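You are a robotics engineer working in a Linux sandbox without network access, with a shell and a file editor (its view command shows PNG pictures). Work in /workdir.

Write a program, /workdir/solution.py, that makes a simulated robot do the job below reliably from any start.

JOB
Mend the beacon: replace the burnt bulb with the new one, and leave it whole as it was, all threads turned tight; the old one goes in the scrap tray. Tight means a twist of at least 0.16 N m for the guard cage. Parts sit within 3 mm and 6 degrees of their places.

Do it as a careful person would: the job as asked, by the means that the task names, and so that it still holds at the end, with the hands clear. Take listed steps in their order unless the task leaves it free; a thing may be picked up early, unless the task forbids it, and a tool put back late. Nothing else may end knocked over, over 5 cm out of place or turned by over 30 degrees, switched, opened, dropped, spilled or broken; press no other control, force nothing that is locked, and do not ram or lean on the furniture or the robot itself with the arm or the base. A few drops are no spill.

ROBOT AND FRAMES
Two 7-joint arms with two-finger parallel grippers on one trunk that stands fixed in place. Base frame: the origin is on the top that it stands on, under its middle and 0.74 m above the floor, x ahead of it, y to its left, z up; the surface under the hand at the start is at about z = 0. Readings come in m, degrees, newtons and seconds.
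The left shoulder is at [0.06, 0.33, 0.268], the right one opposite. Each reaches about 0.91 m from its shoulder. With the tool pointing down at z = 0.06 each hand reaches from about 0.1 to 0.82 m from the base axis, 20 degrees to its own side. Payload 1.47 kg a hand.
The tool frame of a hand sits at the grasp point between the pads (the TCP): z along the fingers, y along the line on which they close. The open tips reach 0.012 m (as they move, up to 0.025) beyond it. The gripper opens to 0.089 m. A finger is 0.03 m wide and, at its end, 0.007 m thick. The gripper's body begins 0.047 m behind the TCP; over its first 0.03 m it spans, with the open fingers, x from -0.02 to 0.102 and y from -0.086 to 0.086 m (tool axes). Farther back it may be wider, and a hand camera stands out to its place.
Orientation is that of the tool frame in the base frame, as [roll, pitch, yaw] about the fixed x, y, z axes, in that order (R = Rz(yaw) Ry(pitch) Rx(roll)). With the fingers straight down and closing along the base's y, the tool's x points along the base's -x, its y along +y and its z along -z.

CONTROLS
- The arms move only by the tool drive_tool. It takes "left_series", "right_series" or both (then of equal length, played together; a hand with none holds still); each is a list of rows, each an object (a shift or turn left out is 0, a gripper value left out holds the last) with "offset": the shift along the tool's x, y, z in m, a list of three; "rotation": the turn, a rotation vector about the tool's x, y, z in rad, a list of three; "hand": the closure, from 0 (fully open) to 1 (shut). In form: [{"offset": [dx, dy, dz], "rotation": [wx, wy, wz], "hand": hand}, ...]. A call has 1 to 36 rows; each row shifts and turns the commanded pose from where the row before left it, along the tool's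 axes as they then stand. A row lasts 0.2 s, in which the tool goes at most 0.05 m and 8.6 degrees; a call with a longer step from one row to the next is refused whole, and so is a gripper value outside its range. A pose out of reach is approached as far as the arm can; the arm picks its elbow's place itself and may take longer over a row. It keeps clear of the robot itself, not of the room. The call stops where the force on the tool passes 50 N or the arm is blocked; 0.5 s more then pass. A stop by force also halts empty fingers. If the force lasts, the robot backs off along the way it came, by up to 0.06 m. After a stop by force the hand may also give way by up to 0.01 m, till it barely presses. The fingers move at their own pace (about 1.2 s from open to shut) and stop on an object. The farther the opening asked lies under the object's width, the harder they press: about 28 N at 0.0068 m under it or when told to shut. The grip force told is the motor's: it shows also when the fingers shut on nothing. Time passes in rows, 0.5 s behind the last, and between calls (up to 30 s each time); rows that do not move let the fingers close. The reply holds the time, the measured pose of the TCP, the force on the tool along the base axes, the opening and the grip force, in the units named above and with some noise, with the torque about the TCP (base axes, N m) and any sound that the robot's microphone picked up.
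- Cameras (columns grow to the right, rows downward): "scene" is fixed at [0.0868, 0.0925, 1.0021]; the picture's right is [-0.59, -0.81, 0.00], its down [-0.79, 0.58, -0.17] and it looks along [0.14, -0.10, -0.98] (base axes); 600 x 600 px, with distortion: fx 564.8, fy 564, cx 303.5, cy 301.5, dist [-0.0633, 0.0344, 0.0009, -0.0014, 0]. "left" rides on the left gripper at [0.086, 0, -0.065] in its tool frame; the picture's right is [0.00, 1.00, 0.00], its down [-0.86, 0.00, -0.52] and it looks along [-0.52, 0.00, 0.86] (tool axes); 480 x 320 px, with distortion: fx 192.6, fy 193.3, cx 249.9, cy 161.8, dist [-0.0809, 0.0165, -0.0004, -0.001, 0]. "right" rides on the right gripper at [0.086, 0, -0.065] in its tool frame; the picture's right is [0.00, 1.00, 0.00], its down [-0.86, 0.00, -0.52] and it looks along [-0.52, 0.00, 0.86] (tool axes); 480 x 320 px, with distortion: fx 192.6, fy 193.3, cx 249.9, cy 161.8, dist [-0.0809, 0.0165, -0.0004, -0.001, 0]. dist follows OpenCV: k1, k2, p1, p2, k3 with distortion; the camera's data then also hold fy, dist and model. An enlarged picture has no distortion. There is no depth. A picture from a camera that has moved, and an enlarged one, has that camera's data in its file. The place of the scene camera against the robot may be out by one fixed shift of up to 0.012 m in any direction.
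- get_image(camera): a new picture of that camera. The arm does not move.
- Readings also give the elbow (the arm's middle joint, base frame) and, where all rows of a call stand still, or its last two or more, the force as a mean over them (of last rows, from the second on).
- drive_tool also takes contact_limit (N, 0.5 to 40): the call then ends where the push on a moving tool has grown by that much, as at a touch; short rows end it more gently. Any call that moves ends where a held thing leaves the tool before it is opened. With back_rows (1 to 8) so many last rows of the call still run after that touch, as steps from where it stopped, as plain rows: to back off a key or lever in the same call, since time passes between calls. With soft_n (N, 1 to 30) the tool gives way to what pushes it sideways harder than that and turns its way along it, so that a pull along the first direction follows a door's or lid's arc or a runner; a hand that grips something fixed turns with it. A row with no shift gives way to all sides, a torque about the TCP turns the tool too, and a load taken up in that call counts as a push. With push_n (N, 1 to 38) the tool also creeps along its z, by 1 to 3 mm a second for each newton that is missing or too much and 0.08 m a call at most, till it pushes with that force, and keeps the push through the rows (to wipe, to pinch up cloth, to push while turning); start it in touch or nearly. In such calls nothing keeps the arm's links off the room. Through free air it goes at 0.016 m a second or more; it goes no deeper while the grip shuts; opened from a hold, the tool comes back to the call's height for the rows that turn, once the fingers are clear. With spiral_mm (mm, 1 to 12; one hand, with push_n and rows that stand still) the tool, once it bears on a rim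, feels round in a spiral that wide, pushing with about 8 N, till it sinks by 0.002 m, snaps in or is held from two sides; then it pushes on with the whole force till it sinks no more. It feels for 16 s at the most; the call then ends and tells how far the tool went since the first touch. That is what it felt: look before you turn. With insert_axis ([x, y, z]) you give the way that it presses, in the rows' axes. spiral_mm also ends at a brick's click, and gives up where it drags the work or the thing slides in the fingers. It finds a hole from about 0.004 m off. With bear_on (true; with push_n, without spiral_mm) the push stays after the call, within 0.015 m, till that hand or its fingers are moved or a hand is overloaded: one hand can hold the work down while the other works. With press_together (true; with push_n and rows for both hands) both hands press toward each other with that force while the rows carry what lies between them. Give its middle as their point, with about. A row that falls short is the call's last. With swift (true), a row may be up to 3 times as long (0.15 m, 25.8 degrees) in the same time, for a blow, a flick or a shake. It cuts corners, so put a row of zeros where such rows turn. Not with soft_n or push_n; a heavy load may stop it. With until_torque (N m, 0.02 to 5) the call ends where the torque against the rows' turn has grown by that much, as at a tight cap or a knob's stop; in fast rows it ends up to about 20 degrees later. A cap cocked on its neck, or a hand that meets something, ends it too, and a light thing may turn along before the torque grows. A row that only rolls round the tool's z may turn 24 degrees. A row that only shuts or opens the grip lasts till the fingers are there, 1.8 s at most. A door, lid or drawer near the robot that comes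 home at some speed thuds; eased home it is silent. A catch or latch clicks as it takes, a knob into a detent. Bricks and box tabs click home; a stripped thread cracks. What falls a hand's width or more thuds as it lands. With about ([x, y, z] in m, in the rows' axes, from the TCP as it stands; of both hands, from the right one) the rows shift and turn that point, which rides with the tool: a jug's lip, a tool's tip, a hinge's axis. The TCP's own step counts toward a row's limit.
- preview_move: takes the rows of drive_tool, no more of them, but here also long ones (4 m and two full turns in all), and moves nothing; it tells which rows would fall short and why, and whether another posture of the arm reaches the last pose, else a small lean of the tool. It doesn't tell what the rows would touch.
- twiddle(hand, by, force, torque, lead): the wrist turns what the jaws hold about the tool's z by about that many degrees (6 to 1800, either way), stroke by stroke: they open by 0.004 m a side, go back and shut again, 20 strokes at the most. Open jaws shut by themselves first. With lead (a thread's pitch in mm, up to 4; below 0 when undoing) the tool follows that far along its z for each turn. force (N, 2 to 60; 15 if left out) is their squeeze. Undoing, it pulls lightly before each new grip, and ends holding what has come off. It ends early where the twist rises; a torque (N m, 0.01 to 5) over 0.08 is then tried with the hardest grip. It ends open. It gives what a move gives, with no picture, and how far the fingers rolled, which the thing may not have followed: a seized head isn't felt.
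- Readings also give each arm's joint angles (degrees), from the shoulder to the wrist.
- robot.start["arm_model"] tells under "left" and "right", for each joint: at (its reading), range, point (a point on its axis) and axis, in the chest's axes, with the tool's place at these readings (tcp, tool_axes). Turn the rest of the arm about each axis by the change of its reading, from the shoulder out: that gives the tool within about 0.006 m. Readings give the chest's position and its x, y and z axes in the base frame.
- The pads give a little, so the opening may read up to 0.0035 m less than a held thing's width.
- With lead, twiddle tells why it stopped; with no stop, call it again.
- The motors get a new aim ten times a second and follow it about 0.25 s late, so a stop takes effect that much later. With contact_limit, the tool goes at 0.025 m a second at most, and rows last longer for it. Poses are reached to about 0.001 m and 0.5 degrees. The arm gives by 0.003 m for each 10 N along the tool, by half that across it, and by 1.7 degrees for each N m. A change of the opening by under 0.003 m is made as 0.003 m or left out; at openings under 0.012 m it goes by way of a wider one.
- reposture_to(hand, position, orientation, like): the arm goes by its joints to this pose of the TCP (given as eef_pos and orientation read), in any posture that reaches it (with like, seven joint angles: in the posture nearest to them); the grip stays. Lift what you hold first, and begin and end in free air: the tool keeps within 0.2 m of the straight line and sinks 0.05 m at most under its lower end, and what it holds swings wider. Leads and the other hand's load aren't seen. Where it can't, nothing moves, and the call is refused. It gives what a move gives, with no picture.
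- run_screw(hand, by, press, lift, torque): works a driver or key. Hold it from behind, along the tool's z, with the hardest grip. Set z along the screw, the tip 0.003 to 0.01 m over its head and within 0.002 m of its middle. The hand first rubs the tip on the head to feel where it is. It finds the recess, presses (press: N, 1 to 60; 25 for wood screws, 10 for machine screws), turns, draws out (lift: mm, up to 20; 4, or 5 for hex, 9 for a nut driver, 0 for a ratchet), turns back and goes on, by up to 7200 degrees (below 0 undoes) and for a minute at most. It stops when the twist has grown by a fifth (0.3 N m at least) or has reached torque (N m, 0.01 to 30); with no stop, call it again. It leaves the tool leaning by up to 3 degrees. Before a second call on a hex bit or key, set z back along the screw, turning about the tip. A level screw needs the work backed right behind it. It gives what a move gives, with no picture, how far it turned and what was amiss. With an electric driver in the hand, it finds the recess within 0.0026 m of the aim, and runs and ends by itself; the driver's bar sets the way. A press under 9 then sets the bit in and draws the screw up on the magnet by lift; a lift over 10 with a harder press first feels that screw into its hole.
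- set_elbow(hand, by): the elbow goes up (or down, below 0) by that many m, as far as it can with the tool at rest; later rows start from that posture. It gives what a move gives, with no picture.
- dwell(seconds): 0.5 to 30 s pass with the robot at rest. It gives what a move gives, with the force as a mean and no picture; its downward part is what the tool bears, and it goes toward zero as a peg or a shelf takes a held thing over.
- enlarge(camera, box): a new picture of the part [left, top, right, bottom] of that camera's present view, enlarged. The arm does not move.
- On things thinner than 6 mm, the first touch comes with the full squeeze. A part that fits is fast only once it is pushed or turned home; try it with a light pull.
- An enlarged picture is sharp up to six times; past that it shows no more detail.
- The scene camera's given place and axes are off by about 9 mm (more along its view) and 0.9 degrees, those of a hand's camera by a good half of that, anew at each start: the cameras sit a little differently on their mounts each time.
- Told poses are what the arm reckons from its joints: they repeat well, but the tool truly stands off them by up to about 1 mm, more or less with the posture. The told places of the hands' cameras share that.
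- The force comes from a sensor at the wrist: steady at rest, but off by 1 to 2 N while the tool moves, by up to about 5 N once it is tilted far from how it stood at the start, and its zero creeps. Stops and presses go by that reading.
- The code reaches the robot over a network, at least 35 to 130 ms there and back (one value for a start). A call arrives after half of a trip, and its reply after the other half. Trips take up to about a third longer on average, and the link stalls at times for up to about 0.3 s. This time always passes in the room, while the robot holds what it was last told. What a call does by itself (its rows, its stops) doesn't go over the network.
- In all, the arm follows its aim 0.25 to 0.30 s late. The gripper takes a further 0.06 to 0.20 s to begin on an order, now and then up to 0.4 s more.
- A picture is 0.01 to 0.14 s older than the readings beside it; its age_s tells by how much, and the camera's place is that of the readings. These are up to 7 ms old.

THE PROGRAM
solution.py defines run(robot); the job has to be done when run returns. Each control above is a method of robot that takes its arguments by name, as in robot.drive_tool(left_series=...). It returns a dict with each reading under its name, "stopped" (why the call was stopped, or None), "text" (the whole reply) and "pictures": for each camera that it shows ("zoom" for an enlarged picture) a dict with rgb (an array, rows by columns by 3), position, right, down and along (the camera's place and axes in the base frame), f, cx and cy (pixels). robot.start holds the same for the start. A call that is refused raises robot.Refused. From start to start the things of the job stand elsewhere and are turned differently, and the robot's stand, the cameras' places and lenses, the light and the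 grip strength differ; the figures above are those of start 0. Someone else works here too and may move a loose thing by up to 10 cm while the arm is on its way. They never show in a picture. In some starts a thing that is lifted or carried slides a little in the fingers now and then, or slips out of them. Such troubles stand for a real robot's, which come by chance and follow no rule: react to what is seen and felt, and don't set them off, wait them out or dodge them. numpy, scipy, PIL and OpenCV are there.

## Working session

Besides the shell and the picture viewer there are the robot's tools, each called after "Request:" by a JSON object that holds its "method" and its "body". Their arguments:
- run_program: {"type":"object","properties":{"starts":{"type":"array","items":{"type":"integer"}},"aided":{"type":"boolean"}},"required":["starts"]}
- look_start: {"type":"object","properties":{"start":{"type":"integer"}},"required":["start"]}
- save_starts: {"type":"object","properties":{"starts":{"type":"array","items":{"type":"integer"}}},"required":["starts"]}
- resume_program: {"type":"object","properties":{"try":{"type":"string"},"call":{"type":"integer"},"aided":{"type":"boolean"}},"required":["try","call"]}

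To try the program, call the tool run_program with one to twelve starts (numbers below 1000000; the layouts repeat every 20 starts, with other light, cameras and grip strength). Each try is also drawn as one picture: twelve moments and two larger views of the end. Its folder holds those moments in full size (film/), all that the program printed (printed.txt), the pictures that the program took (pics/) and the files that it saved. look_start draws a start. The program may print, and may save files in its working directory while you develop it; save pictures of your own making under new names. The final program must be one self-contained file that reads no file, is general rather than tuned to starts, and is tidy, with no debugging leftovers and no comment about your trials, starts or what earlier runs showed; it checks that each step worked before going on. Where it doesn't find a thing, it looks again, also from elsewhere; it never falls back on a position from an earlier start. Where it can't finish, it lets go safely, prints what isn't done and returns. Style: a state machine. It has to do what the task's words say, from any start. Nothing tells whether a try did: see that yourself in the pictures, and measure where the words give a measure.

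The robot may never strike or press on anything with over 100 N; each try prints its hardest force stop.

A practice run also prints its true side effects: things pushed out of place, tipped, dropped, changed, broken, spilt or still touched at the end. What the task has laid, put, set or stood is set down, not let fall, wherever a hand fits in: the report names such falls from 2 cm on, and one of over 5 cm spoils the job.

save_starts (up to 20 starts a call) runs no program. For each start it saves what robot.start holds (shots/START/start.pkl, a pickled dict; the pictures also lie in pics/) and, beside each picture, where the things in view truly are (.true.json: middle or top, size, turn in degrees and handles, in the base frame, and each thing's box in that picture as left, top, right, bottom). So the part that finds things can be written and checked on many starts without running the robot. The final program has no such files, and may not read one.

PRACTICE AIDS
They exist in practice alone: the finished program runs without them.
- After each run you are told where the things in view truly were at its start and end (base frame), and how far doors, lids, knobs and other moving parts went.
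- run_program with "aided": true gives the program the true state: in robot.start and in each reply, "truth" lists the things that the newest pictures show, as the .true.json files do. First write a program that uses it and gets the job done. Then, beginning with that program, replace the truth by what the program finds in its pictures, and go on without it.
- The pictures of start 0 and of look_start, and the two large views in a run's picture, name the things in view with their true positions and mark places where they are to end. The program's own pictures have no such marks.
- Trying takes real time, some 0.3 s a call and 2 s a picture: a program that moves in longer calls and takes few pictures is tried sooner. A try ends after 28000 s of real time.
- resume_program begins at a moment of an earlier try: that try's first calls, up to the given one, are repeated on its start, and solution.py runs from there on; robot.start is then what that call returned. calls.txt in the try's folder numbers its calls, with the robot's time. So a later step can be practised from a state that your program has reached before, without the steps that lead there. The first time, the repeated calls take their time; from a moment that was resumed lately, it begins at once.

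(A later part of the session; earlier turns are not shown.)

Request:
{"method": "run_program", "body": {"starts": [100,101,102,103,104,105,106,107,108,109,110,111], "aided": true}}

```text
start 100: the program ran to its end; ended at 2987 s after 1190 calls; force stops 0; side effects: bn burnt was dropped, not set down; picture: runs/037_start100/film.png
truly, at the start (base frame, m): bulb middle [0.176, 0.198, 0.029], turned 89.0 degrees; beacon dome middle [0.29, 0.05, 0.095], turned -90.0 degrees; guard cage middle [0.29, 0.05, 0.106], turned -90.0 degrees; scrap tray top [0.3, -0.18, 0.004], turned -90.0 degrees; scrap tray middle [0.3, -0.18, 0.015], turned -90.0 degrees; leaflet middle [0.611, 0.071, 0.133], turned -78.0 degrees
truly, at the end (base frame, m): bulb middle [0.176, 0.198, 0.029], turned 88.0 degrees; holding collar middle [0.42, 0.101, 0.013], turned -120.0 degrees; beacon dome middle [0.439, 0.001, 0.037], turned -90.0 degrees; guard cage middle [0.34, 0.261, 0.048], turned -60.0 degrees; burnt bulb middle [0.309, -0.175, 0.019], turned 158.0 degrees; scrap tray top [0.3, -0.18, 0.004], turned -90.0 degrees; box of beacon domes middle [0.68, 0.65, 0.05], turned -87.0 degrees; box of spare seals middle [0.695, -0.585, 0.03], turned -86.0 degrees
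Stopped, as the new bulb could not be placed. Not done: fit the new bulb, fit the holding collar, fit the dome, fit the guard cage, tighten the cage.

start 101: the program ran to its end; ended at 923 s after 469 calls; force stops 0; side effects: none; picture: runs/037_start101/film.png
truly, at the start (base frame, m): bulb middle [0.281, 0.296, 0.029], turned -77.0 degrees; beacon dome middle [0.29, 0.05, 0.095], turned -90.0 degrees; guard cage middle [0.29, 0.05, 0.106], turned -90.0 degrees; scrap tray top [0.3, -0.18, 0.004], turned -90.0 degrees; leaflet middle [0.56, -0.029, 0.133], turned -79.0 degrees; scrap tray middle [0.3, -0.18, 0.015], turned -90.0 degrees
truly, at the end (base frame, m): bulb middle [0.29, 0.05, 0.087], turned -90.0 degrees; beacon dome middle [0.291, 0.05, 0.095], turned -90.0 degrees; guard cage middle [0.29, 0.05, 0.106], turned -25.0 degrees; burnt bulb middle [0.3, -0.179, 0.019], turned 175.0 degrees; scrap tray top [0.3, -0.18, 0.004], turned -90.0 degrees; box of beacon domes middle [0.68, 0.65, 0.05], turned -87.0 degrees; box of spare seals middle [0.695, -0.585, 0.03], turned -86.0 degrees
The beacon is mended; the cage was turned to 0.30 N m.

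start 102: the program ran to its end; ended at 1113 s after 587 calls; force stops 0; side effects: bn burnt was dropped, not set down; picture: runs/037_start102/film.png
truly, at the start (base frame, m): bulb middle [0.175, 0.163, 0.029], turned 152.0 degrees; beacon dome middle [0.29, 0.1, 0.095], turned -90.0 degrees; guard cage middle [0.29, 0.1, 0.106], turned -90.0 degrees; scrap tray top [0.3, -0.13, 0.004], turned -90.0 degrees; leaflet middle [0.521, 0.143, 0.133], turned -100.0 degrees; scrap tray middle [0.3, -0.13, 0.015], turned -90.0 degrees
truly, at the end (base frame, m): bulb middle [0.175, 0.163, 0.029], turned 152.0 degrees; holding collar middle [0.447, 0.362, 0.021], turned -100.0 degrees; beacon dome middle [0.181, -0.04, 0.037], turned -139.0 degrees; guard cage middle [0.34, 0.3, 0.048], turned -34.0 degrees; burnt bulb middle [0.59, -0.127, 0.015], turned -92.0 degrees; scrap tray top [0.301, -0.133, 0.004], turned -92.0 degrees; box of beacon domes middle [0.68, 0.7, 0.05], turned -87.0 degrees; box of spare seals middle [0.695, -0.535, 0.03], turned -86.0 degrees
Stopped, as the burnt bulb was not found. Not done: scrap the burnt bulb, fit the new bulb, fit the holding collar, fit the dome, fit the guard cage, tighten the cage.

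start 103: the program ran to its end; ended at 1028 s after 586 calls; force stops 0; side effects: none; picture: runs/037_start103/film.png
truly, at the start (base frame, m): bulb middle [0.405, -0.032, 0.029], turned 116.0 degrees; beacon dome middle [0.29, -0.05, 0.095], turned -90.0 degrees; guard cage middle [0.29, -0.05, 0.106], turned -90.0 degrees; scrap tray top [0.3, -0.28, 0.004], turned -90.0 degrees; scrap tray middle [0.3, -0.28, 0.015], turned -90.0 degrees; leaflet middle [0.623, -0.122, 0.133], turned -85.0 degrees
truly, at the end (base frame, m): bulb middle [0.29, -0.05, 0.087], turned 91.0 degrees; holding collar middle [0.29, -0.05, 0.075], turned -91.0 degrees; beacon dome middle [0.503, -0.102, 0.036], turned -87.0 degrees; guard cage middle [0.301, 0.159, 0.048], turned -43.0 degrees; burnt bulb middle [0.3, -0.281, 0.033], turned -90.0 degrees; scrap tray top [0.3, -0.28, 0.004], turned -90.0 degrees; box of beacon domes middle [0.68, 0.55, 0.05], turned -87.0 degrees; box of spare seals middle [0.695, -0.685, 0.03], turned -86.0 degrees
Stopped, as the dome could not be placed. Not done: fit the dome, fit the guard cage, tighten the cage.

start 104: the program ran to its end; ended at 566 s after 308 calls; force stops 0; side effects: none; picture: runs/037_start104/film.png
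truly, at the start (base frame, m): bulb middle [0.241, 0.221, 0.029], turned -78.0 degrees; beacon dome middle [0.34, 0.15, 0.095], turned -90.0 degrees; guard cage middle [0.34, 0.15, 0.106], turned -90.0 degrees; scrap tray top [0.35, -0.08, 0.004], turned -90.0 degrees; leaflet middle [0.599, 0.175, 0.133], turned -77.0 degrees; scrap tray middle [0.35, -0.08, 0.015], turned -90.0 degrees
truly, at the end (base frame, m): bulb middle [0.34, 0.15, 0.087], turned -90.0 degrees; holding collar middle [0.341, 0.15, 0.075], turned -91.0 degrees; beacon dome middle [0.181, 0.059, 0.037], turned -18.0 degrees; guard cage middle [0.341, 0.36, 0.048], turned -60.0 degrees; burnt bulb middle [0.35, -0.08, 0.033], turned -90.0 degrees; scrap tray top [0.35, -0.08, 0.004], turned -90.0 degrees; scrap tray middle [0.35, -0.08, 0.015], turned -90.0 degrees; leaflet middle [0.599, 0.175, 0.133], turned -77.0 degrees
Stopped, as neither hand can reach the dome. Not done: fit the dome, fit the guard cage, tighten the cage.

start 105: the program ran to its end; ended at 5316 s after 1807 calls; force stops 0; side effects: bn dome on the floor; picture: runs/037_start105/film.png
truly, at the start (base frame, m): bulb middle [0.46, 0.185, 0.029], turned -139.0 degrees; beacon dome middle [0.34, 0.15, 0.095], turned -90.0 degrees; guard cage middle [0.34, 0.15, 0.106], turned -90.0 degrees; scrap tray top [0.35, -0.08, 0.004], turned -90.0 degrees; scrap tray middle [0.35, -0.08, 0.015], turned -90.0 degrees
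truly, at the end (base frame, m): bulb middle [0.34, 0.15, 0.087], turned -89.0 degrees; holding collar middle [0.341, 0.15, 0.075], turned -90.0 degrees; beacon dome middle [-0.054, 0.143, -0.714], turned -70.0 degrees; guard cage middle [0.339, 0.36, 0.048], turned -56.0 degrees; burnt bulb middle [0.373, -0.061, 0.033], turned -94.0 degrees; scrap tray top [0.35, -0.08, 0.004], turned -90.0 degrees
Stopped, as the dome was not found. Not done: fit the dome, fit the guard cage, tighten the cage.

start 106: the program ran to its end; ended at 1086 s after 659 calls; force stops 0; side effects: none; picture: runs/037_start106/film.png
truly, at the start (base frame, m): bulb middle [0.258, 0.187, 0.029], turned 70.0 degrees; beacon dome middle [0.29, 0.0, 0.095], turned -90.0 degrees; guard cage middle [0.29, 0.0, 0.106], turned -90.0 degrees; scrap tray top [0.3, -0.23, 0.004], turned -90.0 degrees; scrap tray middle [0.3, -0.23, 0.015], turned -90.0 degrees; leaflet middle [0.588, -0.1, 0.133], turned -75.0 degrees
truly, at the end (base frame, m): bulb middle [0.29, 0.0, 0.087], turned 88.0 degrees; holding collar middle [0.29, 0.001, 0.075], turned -92.0 degrees; beacon dome middle [0.441, -0.283, 0.025], turned 30.0 degrees; guard cage middle [0.38, 0.221, 0.048], turned -58.0 degrees; burnt bulb middle [0.3, -0.231, 0.033], turned -90.0 degrees; scrap tray top [0.3, -0.23, 0.004], turned -90.0 degrees; box of beacon domes middle [0.68, 0.6, 0.05], turned -87.0 degrees; box of spare seals middle [0.695, -0.635, 0.03], turned -86.0 degrees
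Stopped, as the dome was not found. Not done: fit the dome, fit the guard cage, tighten the cage.

start 107: the program ran to its end; ended at 671 s after 376 calls; force stops 0; side effects: none; picture: runs/037_start107/film.png
truly, at the start (base frame, m): bulb middle [0.18, 0.124, 0.029], turned -97.0 degrees; beacon dome middle [0.29, 0.0, 0.095], turned -90.0 degrees; guard cage middle [0.29, 0.0, 0.106], turned -90.0 degrees; scrap tray top [0.3, -0.23, 0.004], turned -90.0 degrees; scrap tray middle [0.3, -0.23, 0.015], turned -90.0 degrees; leaflet middle [0.581, 0.05, 0.133], turned -102.0 degrees
truly, at the end (base frame, m): bulb middle [0.29, 0.0, 0.087], turned -90.0 degrees; beacon dome middle [0.29, 0.0, 0.095], turned -89.0 degrees; guard cage middle [0.29, 0.0, 0.106], turned -22.0 degrees; burnt bulb middle [0.299, -0.23, 0.033], turned -90.0 degrees; scrap tray top [0.3, -0.23, 0.004], turned -90.0 degrees; box of beacon domes middle [0.68, 0.6, 0.05], turned -87.0 degrees; box of spare seals middle [0.695, -0.635, 0.03], turned -86.0 degrees
The beacon is mended; the cage was turned to 0.29 N m.

start 108: the program ran to its end; ended at 962 s after 459 calls; force stops 0; side effects: none; picture: runs/037_start108/film.png
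truly, at the start (base frame, m): bulb middle [0.292, 0.124, 0.029], turned -24.0 degrees; beacon dome middle [0.29, -0.05, 0.095], turned -90.0 degrees; guard cage middle [0.29, -0.05, 0.106], turned -90.0 degrees; scrap tray top [0.3, -0.28, 0.004], turned -90.0 degrees; leaflet middle [0.551, -0.103, 0.133], turned -78.0 degrees; scrap tray middle [0.3, -0.28, 0.015], turned -90.0 degrees
truly, at the end (base frame, m): bulb middle [0.29, -0.05, 0.087], turned -31.0 degrees; beacon dome middle [0.29, -0.05, 0.095], turned 155.0 degrees; guard cage middle [0.29, -0.05, 0.106], turned -29.0 degrees; burnt bulb middle [0.298, -0.281, 0.033], turned -90.0 degrees; scrap tray top [0.3, -0.28, 0.004], turned -90.0 degrees; box of beacon domes middle [0.68, 0.55, 0.05], turned -87.0 degrees; box of spare seals middle [0.695, -0.685, 0.03], turned -86.0 degrees
The beacon is mended; the cage was turned to 0.30 N m.

start 109: the program ran to its end; ended at 558 s after 295 calls; force stops 0; side effects: bn burnt was dropped, not set down; picture: runs/037_start109/film.png
truly, at the start (base frame, m): bulb middle [0.134, 0.002, 0.029], turned 58.0 degrees; beacon dome middle [0.29, -0.05, 0.095], turned -90.0 degrees; guard cage middle [0.29, -0.05, 0.106], turned -90.0 degrees; scrap tray top [0.3, -0.28, 0.004], turned -90.0 degrees; scrap tray middle [0.3, -0.28, 0.015], turned -90.0 degrees; leaflet middle [0.539, -0.031, 0.133], turned -94.0 degrees
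truly, at the end (base frame, m): bulb middle [0.29, -0.05, 0.087], turned 29.0 degrees; beacon dome middle [0.29, -0.051, 0.095], turned -90.0 degrees; guard cage middle [0.29, -0.05, 0.106], turned -26.0 degrees; burnt bulb middle [0.305, -0.329, 0.019], turned 85.0 degrees; scrap tray top [0.3, -0.281, 0.004], turned -90.0 degrees; box of beacon domes middle [0.68, 0.55, 0.05], turned -87.0 degrees; box of spare seals middle [0.695, -0.685, 0.03], turned -86.0 degrees
The beacon is mended; the cage was turned to 0.30 N m.

start 110: the program ran to its end; ended at 757 s after 427 calls; force stops 0; side effects: none; picture: runs/037_start110/film.png
truly, at the start (base frame, m): bulb middle [0.188, 0.041, 0.029], turned 149.0 degrees; beacon dome middle [0.34, 0.05, 0.095], turned -90.0 degrees; guard cage middle [0.34, 0.05, 0.106], turned -90.0 degrees; scrap tray top [0.35, -0.18, 0.004], turned -90.0 degrees; scrap tray middle [0.35, -0.18, 0.015], turned -90.0 degrees; leaflet middle [0.606, 0.032, 0.133], turned -108.0 degrees
truly, at the end (base frame, m): bulb middle [0.34, 0.049, 0.087], turned 150.0 degrees; beacon dome middle [0.34, 0.05, 0.095], turned -89.0 degrees; guard cage middle [0.34, 0.05, 0.106], turned -89.0 degrees; burnt bulb middle [0.349, -0.181, 0.033], turned -90.0 degrees; scrap tray top [0.35, -0.18, 0.004], turned -90.0 degrees; box of beacon domes middle [0.73, 0.65, 0.05], turned -87.0 degrees
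The beacon is mended; the cage was turned to 0.29 N m.

start 111: the program ran to its end; ended at 840 s after 380 calls; force stops 0; side effects: bn burnt was dropped, not set down; picture: runs/037_start111/film.png
truly, at the start (base frame, m): bulb middle [0.223, 0.144, 0.029], turned 124.0 degrees; beacon dome middle [0.34, 0.05, 0.095], turned -90.0 degrees; guard cage middle [0.34, 0.05, 0.106], turned -90.0 degrees; scrap tray top [0.35, -0.18, 0.004], turned -90.0 degrees; scrap tray middle [0.35, -0.18, 0.015], turned -90.0 degrees; leaflet middle [0.613, -0.042, 0.133], turned -106.0 degrees
truly, at the end (base frame, m): bulb middle [0.34, 0.05, 0.087], turned 149.0 degrees; beacon dome middle [0.34, 0.05, 0.095], turned -90.0 degrees; guard cage middle [0.34, 0.05, 0.106], turned -26.0 degrees; burnt bulb middle [0.338, -0.231, 0.019], turned -14.0 degrees; scrap tray top [0.35, -0.18, 0.004], turned -90.0 degrees; box of beacon domes middle [0.73, 0.65, 0.05], turned -87.0 degrees
The beacon is mended; the cage was turned to 0.29 N m.
```

```bash
cd /workdir; python3 dev/odd.py 037 1100 | cut -c1-1200
```

```text
037_start100 t=2986.8 moves 33 upsets 3 handovers 0 twist None trouble the new bulb could not be placed cpu 2079
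    135:DROP burnt bulb; 139:UPSET burnt bulb  the part has left the fingers; 141:SEARCH burnt bulb; 147:confirm#28 burnt bulb 0.33 err18.2; 154:confirm#31 burnt bulb 0.29 err22.7; 155:confirm#32 burnt bulb 0.21 err91.4; 156:confirm#33 burnt bulb 0.24 err0.0; 157:confirm#34 burnt bulb 0.29 err4.1; 158:confirm#35 burnt bulb 0.22 err3.7; 159:confirm#36 burnt bulb 0.23 err62.5; 160:confirm#37 burnt bulb 0.0 err146.3; 161:confirm#38 burnt bulb 0.2 err24.6; 172:SEARCH burnt bulb; 176:confirm#41 burnt bulb 0.22 err1.4; 177:confirm#42 burnt bulb 0.24 err0.0; 178:confirm#43 burnt bulb 0.25 err23.0; 179:confirm#44 burnt bulb 0.32 err19.3; 193:confirm#50 burnt bulb 0.28 err54.4; 194:confirm#51 burnt bulb 0.18 err100.1; 195:confirm#52 burnt bulb 0.26 err72.3; 196:confirm#53 burnt bulb 0.12 err82.3; 197:confirm#54 burnt bulb 0.16 err75.2; 212:between_jaws#58 #58 0.1s burnt bulb 0.55 err1.3; 214:UPSET burnt bulb  the part has left the fingers; 216:SEARCH burnt bulb; 220:confirm#60 burnt bulb 0.51 err18.1; 227:confirm#63 burnt bulb 0.29 err23.2; 228:confirm#64 burnt bulb 0.24 err94.0; 229:confirm#65 b
037_start101 t=923.0 moves 14 upsets 3 handovers 2 twist 0.3 trouble None cpu 260
    19:calibrate#4  0.0 err0.0; 58:pinpoint#17 new bulb 0.29 err213.3; 59:confirm#18 new bulb 0.0 err2.1; 60:confirm#19 new bulb 0.07 err282.4; 61:confirm#20 new bulb 0.2 err311.5; 62:confirm#21 new bulb 0.0 err187.2; 63:confirm#22 new bulb 0.0 err180.0; 64:confirm#23 new bulb 0.0 err531.1; 65:confirm#24 new bulb 0.0 err531.1; 66:confirm#25 new bulb 0.0 err543.6; 174:CHANGE_ARM burnt bulb; 205:DROP burnt bulb; 209:UPSET burnt bulb  the part has left the fingers; 211:SEARCH burnt bulb; 215:confirm#49 burnt bulb 0.37 err18.9; 222:confirm#52 burnt bulb 0.25 err17.8; 223:confirm#53 burnt bulb 0.23 err21.1; 224:confirm#54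 burnt bulb 0.55 err1.3; 238:confirm#60 burnt bulb 0.21 err14.0; 239:confirm#61 burnt bulb 0.25 err19.1; 240:confirm#62 burnt bulb 0.22 err18.9; 241:confirm#63 burnt bulb 0.26 err15.1; 255:in_hand#67 burnt bulb 0.5 err1.3; 255:slid burnt bulb -31mm sw90; 312:CHANGE_ARM collar; 328:UPSET collar  the part has left the fingers; 330:SEARCH collar; 346:DROP collar; 350:UPSET collar  the part has left the fingers; 352:SEARCH collar
037_start102 t=1113.1 moves 11 upsets 2 handovers 0 twist None trouble the burnt bulb was not found cpu 532
    109:DROP collar; 113:UPSET collar  the part has left the fingers; 115:SEARCH collar; 125:confirm#24 collar 0.3 err0.0; 126:confirm#25 collar 0.38 err0.0; 129:pinpoint#26 collar 0.0 err0.0; 130:confirm#27 collar 0.0 err0.0; 134:confirm#29 collar 0.27 err9.0; 135:confirm#30 collar 0.3 err8.1; 156:DROP burnt bulb; 160:UPSET burnt bulb  the part has left the fingers; 162:SEARCH burnt bulb; 166:confirm#37 burnt bulb 0.25 err0.0; 167:confirm#38 burnt bulb 0.32 err0.0; 174:pinpoint#40 burnt bulb 0.32 err175.0; 175:confirm#41 burnt bulb 0.18 err40.4; 176:confirm#42 burnt bulb 0.26 err96.6; 177:confirm#43 burnt bulb 0.64 err2.7; 193:SEARCH burnt bulb; 215:SEARCH burnt bulb; 236:SEARCH burnt bulb; 240:confirm#58 burnt bulb 0.25 err2.8; 241:confirm#59 burnt bulb 0.32 err19.6; 266:SEARCH burnt bulb; 270:confirm#64 burnt bulb 0.33 err1.9; 294:SEARCH burnt bulb; 299:confirm#69 burnt bulb 0.24 err0.9; 300:confirm#70 burnt bulb 0.37 err18.8; 330:SEARCH burnt bulb; 334:confirm#75 burnt bulb 0.2 err8.8; 335:confirm#76 burnt bulb 0.37 err17.4; 360:SEARCH burnt bulb; 364:confirm#81 burnt bulb 0.41 err1.
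037_start103 t=1027.6 moves 33 upsets 1 handovers 0 twist None trouble the dome could not be placed cpu 168
    114:DROP dome (360.8; 118:UPSET dome TABLE  the part has left the fingers; 120:SEARCH dome TABLE; 124:confirm#23 dome 0.46 err5.7; 130:pinpoint#25 dome 0.55 err8.8; 131:confirm#26 dome 0.21 err214.0; 132:confirm#27 dome 0.15 err239.5; 133:confirm#28 dome 0.48 err15.0; 139:pinpoint#30 dome 0.53 err7.8; 140:confirm#31 dome 0.0 err225.1; 141:confirm#32 dome 0.0 err265.0; 142:confirm#33 dome 0.31 err10.3; 148:pinpoint#35 dome 0.55 err8.1; 149:confirm#36 dome 0.24 err197.6; 150:confirm#37 dome 0.16 err238.6; 240:confirm#58 dome 0.48 err9.2; 240:SEARCH dome SOCKET; 244:confirm#60 dome 0.72 err8.1; 250:pinpoint#62 dome 0.7 err11.7; 253:confirm#63 dome 0.5 err18.9; 256:confirm#64 dome 0.44 err30.4; 256:SEARCH dome SOCKET; 260:confirm#66 dome 0.69 err11.7; 266:pinpoint#68 dome 0.75 err12.6; 269:confirm#69 dome 0.43 err32.1; 269:SEARCH dome SOCKET; 273:confirm#71 dome 0.66 err12.1; 279:pinpoint#73 dome 0.74 err12.6; 282:confirm#74 dome 0.42 err12.1; 282:SEARCH dome SOCKET; 286:confirm#76 dome 0.71 err12.2; 292:pinpoint#78 dome 0.76 err13.0; 295:confirm#79 dome 0.46 err19.2; 295:SEARCH dome SOC
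037_start104 t=561.3 moves 10 upsets 2 handovers 1 twist None trouble neither hand can reach the dome cpu 150
    87:DROP dome (263.3; 91:UPSET dome TABLE  the part has left the fingers; 93:SEARCH dome TABLE; 97:confirm#18 dome 0.61 err8.1; 103:pinpoint#20 dome 0.74 err11.3; 189:confirm#40 dome 0.71 err11.8; 193:between_jaws#41 dome 0.66 err12.2; 196:in_hand#42 dome 0.68 err11.1; 199:in_hand#43 dome 0.69 err10.3; 199:slid dome 5mm sw36; 199:RETRY_CARRY dome SOCKET; 201:DROP dome (283.9; 205:UPSET dome TABLE  the part has left the fingers; 207:SEARCH dome TABLE; 211:confirm#45 dome 0.39 err13.1; 217:pinpoint#47 dome 0.52 err1.7; 218:confirm#48 dome 0.3 err15.1; 225:confirm#51 dome 0.3 err196.6; 233:confirm#55 dome 0.0 err213.5; 250:slid dome -10mm sw60; 253:slid dome -11mm sw60; 286:CHANGE_ARM dome SOCKET; 297:GIVE_UP dome SOCKET  neither hand can reach the dome
037_start105 t=5315.8 moves 27 upsets 2 handovers 0 twist None trouble the dome was not found cpu 3756
    68:slid cage 9mm sw0; 152:DROP new bulb; 156:UPSET new bulb  the part has left the fingers; 158:SEARCH new bulb; 214:DROP dome (305.4; 218:UPSET dome SOCKET  the part has left the fingers; 220:SEARCH dome SOCKET; 225:confirm#47 dome 0.26 err288.3; 226:confirm#48 dome 0.2 err296.6; 227:confirm#49 dome 0.21 err340.3; 228:confirm#50 dome 0.31 err285.2; 235:pinpoint#52 dome 0.37 err306.5; 239:confirm#54 dome 0.39 err320.2; 245:pinpoint#56 dome 0.37 err331.2; 246:confirm#57 dome 0.21 err334.1; 247:confirm#58 dome 0.15 err317.3; 248:confirm#59 dome 0.14 err334.4; 257:confirm#63 dome 0.16 err301.3; 258:confirm#64 dome 0.17 err293.7; 259:confirm#65 dome 0.3 err294.3; 260:confirm#66 dome 0.23 err294.7; 279:SEARCH dome SOCKET; 284:confirm#68 dome 0.25 err7.9; 285:confirm#69 dome 0.25 err14.6; 286:confirm#70 dome 0.37 err13.8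; 297:confirm#73 dome 0.39 err20.5; 329:SEARCH dome SOCKET; 333:confirm#77 dome 0.61 err3.2; 359:SEARCH dome SOCKET; 363:confirm#81 dome 0.17 err5.3; 364:confirm#82 dome 0.32 err14.9; 371:confirm#85 dome 0.4 err17.6; 378:confirm#88 dome 0.13 err20.5; 379:confirm#89 dome 0.5
037_start106 t=1085.8 moves 11 upsets 1 handovers 0 twist None trouble the dome was not found cpu 418
    17:calibrate#4  0.36 err0.0; 32:calibrate#9  0.3 err0.0; 47:calibrate#14  0.41 err0.0; 62:calibrate#19  0.44 err0.0; 101:SEARCH new bulb; 268:DROP dome (346.1; 272:UPSET dome SOCKET  the part has left the fingers; 274:SEARCH dome SOCKET; 279:confirm#64 dome 0.41 err14.0; 291:SEARCH dome SOCKET; 295:confirm#68 dome 0.32 err9.9; 308:SEARCH dome SOCKET; 312:confirm#72 dome 0.24 err7.3; 313:confirm#73 dome 0.26 err119.9; 314:confirm#74 dome 0.31 err14.1; 327:SEARCH dome SOCKET; 331:confirm#78 dome 0.16 err17.2; 332:confirm#79 dome 0.21 err14.1; 333:confirm#80 dome 0.21 err98.6; 334:confirm#81 dome 0.32 err125.3; 340:pinpoint#83 dome 0.42 err127.3; 341:confirm#84 dome 0.0 err1.2; 342:confirm#85 dome 0.3 err116.5; 343:confirm#86 dome 0.51 err23.2; 356:SEARCH dome SOCKET; 360:confirm#90 dome 0.5 err1.1; 385:confirm#91 dome 0.28 err13.3; 386:confirm#92 dome 0.24 err142.7; 387:confirm#93 dome 0.22 err142.5; 388:confirm#94 dome 0.46 err1.0; 413:confirm#95 dome 0.29 err146.0; 414:confirm#96 dome 0.19 err159.0; 415:confirm#97 dome 0.24 err136.1; 416:confirm#98 dome 0.29 err36.0; 417:confirm#99 d
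037_start107 t=671.3 moves 13 upsets 2 handovers 0 twist 0.29 trouble None cpu 70
    112:DROP collar; 116:UPSET collar  the part has left the fingers; 118:SEARCH collar; 122:confirm#22 collar 0.28 err8.6; 123:confirm#23 collar 0.26 err8.0; 144:slid burnt bulb 6mm sw1; 165:DROP new bulb; 169:UPSET new bulb  the part has left the fingers; 171:SEARCH new bulb; 176:confirm#36 new bulb 0.4 err0.9; 236:slid collar -20mm sw90; 256:slid collar 4mm sw30; 259:slid collar 4mm sw30
037_start108 t=961.5 moves 17 upsets 3 handovers 0 twist 0.3 trouble None cpu 221
    96:DROP dome (453.2; 100:UPSET dome TABLE  the part has left the fingers; 102:SEARCH dome TABLE; 106:confirm#20 dome 0.47 err1.5; 145:slid burnt bulb 6mm sw0; 148:slid burnt bulb 6mm sw0; 162:SEARCH new bulb; 167:confirm#33 new bulb 0.09 err19.3; 179:SEARCH new bulb; 183:confirm#36 new bulb 0.36 err17.8; 190:confirm#39 new bulb 0.34 err16.1; 197:confirm#42 new bulb 0.16 err17.6; 198:confirm#43 new bulb 0.2 err20.2; 206:confirm#47 new bulb 0.0 err196.1; 224:slid new bulb -31mm sw90; 244:slid new bulb 10mm sw45; 255:confirm#60 new bulb 0.68 err2.2; 267:DROP new bulb; 271:UPSET new bulb  the part has left the fingers; 273:SEARCH new bulb; 322:confirm#76 dome 0.47 err15.5; 322:SEARCH dome SOCKET; 327:confirm#78 dome 0.2 err17.4; 328:confirm#79 dome 0.41 err16.6; 337:confirm#82 dome 0.81 err2.3; 344:slid dome -13mm sw60; 366:UPSET dome SOCKET  the part has left the fingers; 368:SEARCH dome SOCKET
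037_start109 t=558.2 moves 9 upsets 2 handovers 0 twist 0.3 trouble None cpu 67
    72:DROP cage; 76:UPSET cage  the part has left the fingers; 78:SEARCH cage; 82:confirm#15 cage 0.46 err0.9; 143:DROP burnt bulb; 147:UPSET burnt bulb  the part has left the fingers; 149:SEARCH burnt bulb; 153:confirm#29 burnt bulb 0.28 err0.0; 154:confirm#30 burnt bulb 0.22 err20.3; 155:confirm#31 burnt bulb 0.25 err20.6; 156:confirm#32 burnt bulb 0.68 err3.3
037_start110 t=757.3 moves 15 upsets 2 handovers 0 twist 0.29 trouble None cpu 69
    180:DROP collar; 184:UPSET collar  the part has left the fingers; 186:SEARCH collar; 208:DROP collar; 212:UPSET collar  the part has left the fingers; 214:SEARCH collar; 239:SEARCH collar; 266:SEARCH collar; 289:slid collar -23mm sw120; 292:slid collar -23mm sw120; 310:slid collar -7mm sw54
037_start111 t=839.5 moves 9 upsets 1 handovers 0 twist 0.29000000000000004 trouble None cpu 300
    150:DROP burnt bulb; 154:UPSET burnt bulb  the part has left the fingers; 156:SEARCH burnt bulb; 161:confirm#36 burnt bulb 0.38 err28.3; 168:pinpoint#38 burnt bulb 0.45 err10.6; 169:confirm#39 burnt bulb 0.36 err0.0; 175:pinpoint#41 burnt bulb 0.32 err0.0; 176:confirm#42 burnt bulb 0.0 err0.0; 177:confirm#43 burnt bulb 0.0 err0.0; 178:confirm#44 burnt bulb 0.0 err0.0; 179:confirm#45 burnt bulb 0.23 err0.0; 180:confirm#46 burnt bulb 0.0 err0.0; 181:confirm#47 burnt bulb 0.18 err0.0; 182:confirm#48 burnt bulb 0.25 err0.0; 186:confirm#50 burnt bulb 0.4 err0.0; 192:pinpoint#52 burnt bulb 0.12 err0.0; 193:confirm#53 burnt bulb 0.34 err0.0; 218:confirm#54 burnt bulb 0.18 err0.0; 219:confirm#55 burnt bulb 0.24 err0.0; 220:confirm#56 burnt bulb 0.0 err0.0; 221:confirm#57 burnt bulb 0.29 err0.0; 222:confirm#58 burnt bulb 0.21 err0.0; 223:confirm#59 burnt bulb 0.19 err0.0;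 224:confirm#60 burnt bulb 0.1 err0.0; 228:confirm#62 burnt bulb 0.13 err0.0; 229:confirm#63 burnt bulb 0.29 err0.0; 230:confirm#64 burnt bulb 0.21 err0.0; 231:confirm#65 burnt bulb 0.24 err0.0; 232:confirm#66 burnt bulb 0.72
```

```bash
cd /workdir && ls && ls dev src && wc -l src/*.py && ls runs 2>/dev/null | tail -5; ls -d */ | head -30
```

```text
dev
log.txt
my
pics
runs
shots
solution.py
src
start0
dev:
D.json
X.pkl
_resume.py
ba.py
brief.sh
build.sh
cal.pkl
drops.py
e1.py
e10.py
e11.py
e2.py
e3.py
e4.py
e5.py
e6.py
e7.py
e8.py
e9.py
ed.py
flip.py
harness.py
mini.py
mk.sh
models.py
odd.py
rect.py
resume.sh
sheet.py
show.py
t0.py
t1.py
t10.py
t11.py
t12.py
t13.py
t14.py
t15.py
t2.py
t3.py
t4.py
t5.py
t6.py
t7.py
t8.py
t9.py
vlib.py
xlib.py

src:
a_geometry.py
b_shapes.py
c_vision.py
d_bench.py
e_arm.py
f_plan.py
g_job.py
  104 src/a_geometry.py
  191 src/b_shapes.py
  252 src/c_vision.py
  254 src/d_bench.py
  214 src/e_arm.py
  176 src/f_plan.py
  479 src/g_job.py
 1670 total
037_start107
037_start108
037_start109
037_start110
037_start111
dev/
my/
pics/
runs/
shots/
src/
start0/
```

```bash
cd /workdir && cat src/a_geometry.py src/b_shapes.py
```

```text
"""Mends the beacon: takes it apart, swaps the bulb, and builds it up again with the cage turned tight.

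Things are found by fitting models of their edges to the pictures of the hand's camera. A state machine moves one
part at a time and decides on each move from where the parts were last seen, so a part that has been shifted or has
slipped is simply found again and dealt with from where it is.
"""
import collections
import copy
import enum
import functools
import itertools

import cv2
import numpy as np
from scipy.spatial import cKDTree
from scipy.spatial.transform import Rotation

MM = 0.001
UP = np.array([0.0, 0.0, 1.0])


# ---------------------------------------------------------------- geometry

def unit(v):
    return v / np.maximum(np.linalg.norm(v, axis=-1, keepdims=True), 1e-12)


def frame(position=(0, 0, 0), rotation=None):
    """A 4 x 4 pose."""
    pose = np.eye(4)
    pose[:3, 3] = position
    if rotation is not None:
        pose[:3, :3] = rotation
    return pose


def inverse(pose):
    return frame(-pose[:3, :3].T @ pose[:3, 3], pose[:3, :3].T)


def apply(pose, points):
    return np.asarray(points) @ pose[:3, :3].T + pose[:3, 3]


def turned(axis, degrees):
    return frame(rotation=Rotation.from_euler(axis, degrees, degrees=True).as_matrix())


def twist(x):
    """The pose for a shift x[:3] and a rotation vector x[3:]."""
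    return frame(x[:3], Rotation.from_rotvec(x[3:6]).as_matrix())


def shifted(pose, shift):
    return frame(shift) @ pose


def at_height(pose, z):
    return shifted(pose, (z - pose[2, 3]) * UP)


def angle_between(a, b):
    return np.degrees(np.arccos(np.clip(unit(a) @ unit(b), -1, 1)))


def tilt(pose):
    return angle_between(pose[:3, 2], UP)


def plumb(pose):
    """The pose with its tilt taken out."""
    return frame(pose[:3, 3]) @ turned("z", bearing(pose[:3, 0]))


def bearing(v):
    return np.degrees(np.arctan2(v[1], v[0]))


def apart(a, b):
    """The distance between points as seen from above."""
    return np.linalg.norm(np.asarray(a)[..., :2] - np.asarray(b)[..., :2], axis=-1)


def wrap(angle, period=360):
    return (angle + period / 2) % period - period / 2


def grid(*ranges):
    return np.array(list(itertools.product(*ranges)), float)


def span(half, step):
    return np.arange(-round(half / step), round(half / step) + 1) * step


def between(low, high, step):
    return np.linspace(low, high, int(np.ceil(abs(high - low) / step)) + 1)


def circle(radius, z, step):
    a = between(0, 2 * np.pi, step / max(radius, step))[:-1]
    return np.c_[radius * np.cos(a), radius * np.sin(a), np.full(len(a), z)]


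# ---------------------------------------------------------------- shapes

class Shape:
    """What shows of a thing and what room it takes, given in mm in its own frame."""

    def __init__(self, spacing):
        self.spacing = spacing
        self.creases, self.walls, self.wires = np.zeros((0, 6)), np.zeros((0, 6)), np.zeros((0, 7))
        self.patches, self.cloud = np.zeros((0, 3)), np.zeros((0, 3))
        self.caps, self.solids = [], []

    def _samples(self, corners):
        corners, samples = np.array(corners, float), []
        for a, b in zip(corners, corners[1:]):
            n = max(1, round(np.linalg.norm(b - a) / self.spacing))
            samples += [np.r_[(a + (b - a) * (k + 0.5) / n) * MM, unit(b - a)] for k in range(n)]
        return np.array(samples)

    def path(self, corners):
        self.creases = np.vstack([self.creases, self._samples(corners)])

    def ring(self, radius, z, centre=(0, 0), sides=None):
        """A level circle, or a polygon with a side across x and this radius to its corners."""
        sides = sides or max(16, round(2 * np.pi * radius / self.spacing))
        angles = (np.arange(sides + 1) + 0.5) * 2 * np.pi / sides
        self.path([(centre[0] + radius * np.cos(a), centre[1] + radius * np.sin(a), z) for a in angles])

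    def rectangle(self, x, y, z):
        self.path([(x, y, z), (-x, y, z), (-x, -y, z), (x, -y, z), (x, y, z)])

    def wire(self, corners, radius):
        samples = self._samples(corners)
        self.wires = np.vstack([self.wires, np.c_[samples, np.full(len(samples), radius * MM)]])

    def wall(self, radius, low, high):
        """A cylinder whose outline shows."""
        self.walls = np.vstack([self.walls, self._samples([(radius, 0, low), (radius, 0, high)])])

    def cap(self, radius, low, high):
        """The upper half of a spheroid whose outline shows."""
        self.caps.append((np.array([radius, radius, high - low]) * MM, low * MM * UP))

    def solid(self, profile, bore=-1.0):
        """A turned body, as (radius, z) upward, which hides what is behind it."""
        self.solids.append((np.array(profile, float) * MM, bore * MM))

    def paint(self, *points):
        """Points that show the thing's colour."""
        self.patches = np.vstack([self.patches, np.vstack(points) * MM])

    def fill(self, *points):
        """Points on the bounds of the room that the thing takes."""
        self.cloud = np.vstack([self.cloud, np.vstack(points) * MM])

    def envelope(self, profile):
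        for (r0, z0), (r1, z1) in zip(profile, profile[1:]):
            for s in between(0, 1, 3 / np.hypot(r1 - r0, z1 - z0)):
                self.fill(circle(r0 + s * (r1 - r0), z0 + s * (z1 - z0), 3))

    def slab(self, x, y, z):
        self.fill(grid(between(-x, x, 2.5), between(-y, y, 2.5), [z]))

    def hides(self, points, eye, depth=0.1):
        """Which of the points the solids hide from the eye."""
        steps = np.r_[1 * MM, 2 * MM, np.arange(3 * MM, depth, 3 * MM)]
        rays = points[:, None] + steps[:, None] * unit(eye - points)[:, None]
        radius, z = np.hypot(rays[..., 0], rays[..., 1]), rays[..., 2]
        hidden = np.zeros(len(points), bool)
        for profile, bore in self.solids:
            outer = np.interp(z, profile[:, 1], profile[:, 0], left=0, right=0)
            hidden |= ((radius < outer - 0.3 * MM) & (radius > bore + 0.3 * MM)).any(axis=1)
        return hidden

    def edges(self, eye):
        """Points and directions of the edges and outlines, as they stand to the eye."""
        found = [self.creases]
        across = unit(np.cross(self.wires[:, 3:6], eye - self.wires[:, :3])) * self.wires[:, 6:]
        walls = self.walls[self.walls[:, 0] < np.hypot(*eye[:2])]
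        for side in (-1, 1):
            found.append(np.c_[self.wires[:, :3] + side * across, self.wires[:, 3:6]])
            a = np.arctan2(eye[1], eye[0]) + side * np.arccos(walls[:, 0] / np.hypot(*eye[:2]))
            found.append(np.c_[walls[:, 0] * np.cos(a), walls[:, 0] * np.sin(a), walls[:, 2:]])
        for radii, centre in self.caps:
            toward = (eye - centre) / radii
            share = min(1 / (toward @ toward), 0.9)
            u = unit(np.cross(toward, UP + 1e-6))
            v, a = np.cross(unit(toward), u), np.radians(np.arange(0, 360, 4))[:, None]
            rim = share * toward + np.sqrt(1 - share) * (np.cos(a) * u + np.sin(a) * v)
            found.append(np.c_[centre + rim * radii, unit((np.cos(a) * v - np.sin(a) * u) * radii)][rim[:, 2] > 0])
        return np.hsplit(np.vstack(found), 2)


def beacon_shape():
    shape = Shape(3.0)
    shape.rectangle(94.8, 65, 5.5)
    for side in (-1, 1):
        shape.ring(8, 9, (side * 82, 52))
        shape.ring(8, 9, (side * 82, -52))
        shape.path([(side * x, y, 15) for x, y in ((54, -13.6), (73.8, -13.6), (73.8, 13.6), (54, 13.6))])
        shape.ring(6.1, 21.7, (side * 62, 0), sides=6)
        shape.fill(circle(7, 13, 3) + (side * 82, 52, 0), circle(7, 13, 3) + (side * 82, -52, 0))
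    shape.ring(29, 69.5)
    shape.ring(26, 69.5)
    shape.solid([(54, 0), (54, 38), (49, 48), (43, 57.5)])
    shape.solid([(29, 57), (29, 69.2)], bore=26)
    shape.paint(circle(48, 51, 12))
    shape.slab(95, 65, 6)
    shape.slab(74, 14, 22)
    shape.slab(14, 72, 40)
    shape.envelope([(56, 0), (55, 40), (43, 58), (29, 58), (29, 70), (0, 70)])
    return shape


def cage_shape():
    shape = Shape(2.0)
    for radius, z in ((34, 0), (34, 15.3), (29.3, 0), (29.3, 15.3), (16.3, 77), (14.8, 96)):
        shape.ring(radius, z)
    shape.wall(34, 0, 15.3)
    shape.wall(16.3, 77, 94)
    for angle in range(0, 360, 60):
        shape.wire(apply(turned("z", angle), [(31.7, 0, 17), (31.7, 0, 62), (25.9, 0, 74), (17, 0, 77.4)]), 1.6)
    shape.solid([(34, 0.3), (34, 15)], bore=29.3)
    shape.solid([(16.3, 77.3), (16.3, 94), (14.8, 95.7)])
    shape.paint(circle(16.5, 85, 6), circle(9, 96, 6))
    shape.envelope([(34, 0), (34, 62), (27, 76), (16, 80), (16, 96), (0, 96)])
    return shape


def dome_shape():
    shape = Shape(2.0)
    shape.ring(25.3, 0)
    shape.wall(25.8, 0, 57)
    shape.cap(25.1, 58, 75.3)
    shape.solid([(25.2, 0.3), (25.2, 55), (23, 62), (17.5, 68), (9, 72)])
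    shape.paint(circle(25.4, 25, 12), circle(25.4, 45, 12), circle(18, 69, 12))
    shape.envelope([(26, 0), (26, 60), (18, 70), (0, 75)])
    return shape


def collar_shape():
    shape = Shape(2.0)
    for radius, z in ((20.5, 0.4), (14.4, 0), (19.7, 26), (13.4, 26)):
        shape.ring(radius, z)
    shape.wall(20.4, 1, 25)
    shape.solid([(20.2, 0.6), (20.2, 25.4)], bore=13.6)
    shape.paint(circle(17, 0, 8), circle(20.5, 16, 8), circle(17, 26, 8))
    shape.envelope([(20.5, 0), (20.5, 26), (0, 26)])
    return shape


def bulb_shape():
    shape = Shape(1.5)
    for radius, z in ((17.4, 0.2), (18.4, 4.8), (4.9, 58.6)):
        shape.ring(radius, z)
    shape.ring(12.7, 14.4, sides=6)
    shape.ring(12.5, 57.3, sides=6)
    for angle in range(0, 360, 60):
        shape.path(apply(turned("z", angle + 30), [(12.5, 0, 14.4), (12.5, 0, 56)]))
        for z in (21.7, 31.7, 41.7, 51.7):
            chip = [(11.3, 3.1 * a, z + 3.3 * b) for a, b in ((-1, -1), (1, -1), (1, 1), (-1, 1), (-1, -1))]
            shape.path(apply(turned("z", angle), chip))
    shape.solid([(17.2, 0.5), (18.3, 4.5)])
    shape.solid([(11, 3), (11, 57.3)])
    shape.paint(circle(11.6, 27, 5), circle(11.6, 37, 5), circle(11.6, 47, 5), circle(8, 58, 8))
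    shape.envelope([(19, 0), (19, 5), (12.5, 5), (12.5, 58), (0, 58)])
    return shape


def tray_shape():
    shape = Shape(4.0)
    shape.rectangle(74.5, 59.5, 29)
    shape.paint(grid([-50, -25, 0, 25, 50], [-35, 0, 35], [4]))
    shape.slab(72, 57, 4)
    for side in (-1, 1):
        shape.fill(grid([side * 72, side * 75], between(-60, 60, 2.5), [30]),
                   grid(between(-75, 75, 2.5), [side * 57, side * 60], [30]))
    return shape


def leaflet_shape():
    """An easel that faces its own -y."""
    shape = Shape(8.0)
    foot, head = np.array([0, -94, 1]), np.array([0, 53, 265])
    width = np.array([211, 0, 0])
    shape.path([head - width, foot - width, foot + width, head + width])
    shape.paint([foot + a * width + b * (head - foot) for a, b in grid(span(0.9, 0.15), [0.08, 0.3, 0.5])])
    shape.fill([foot + a * width + b * (head - foot) for a, b in grid(span(1, 0.0125), between(0, 1, 0.02))])
    shape.fill(grid(between(-210, 210, 2.5), between(53, 97, 2.5), [265]))
    return shape
```

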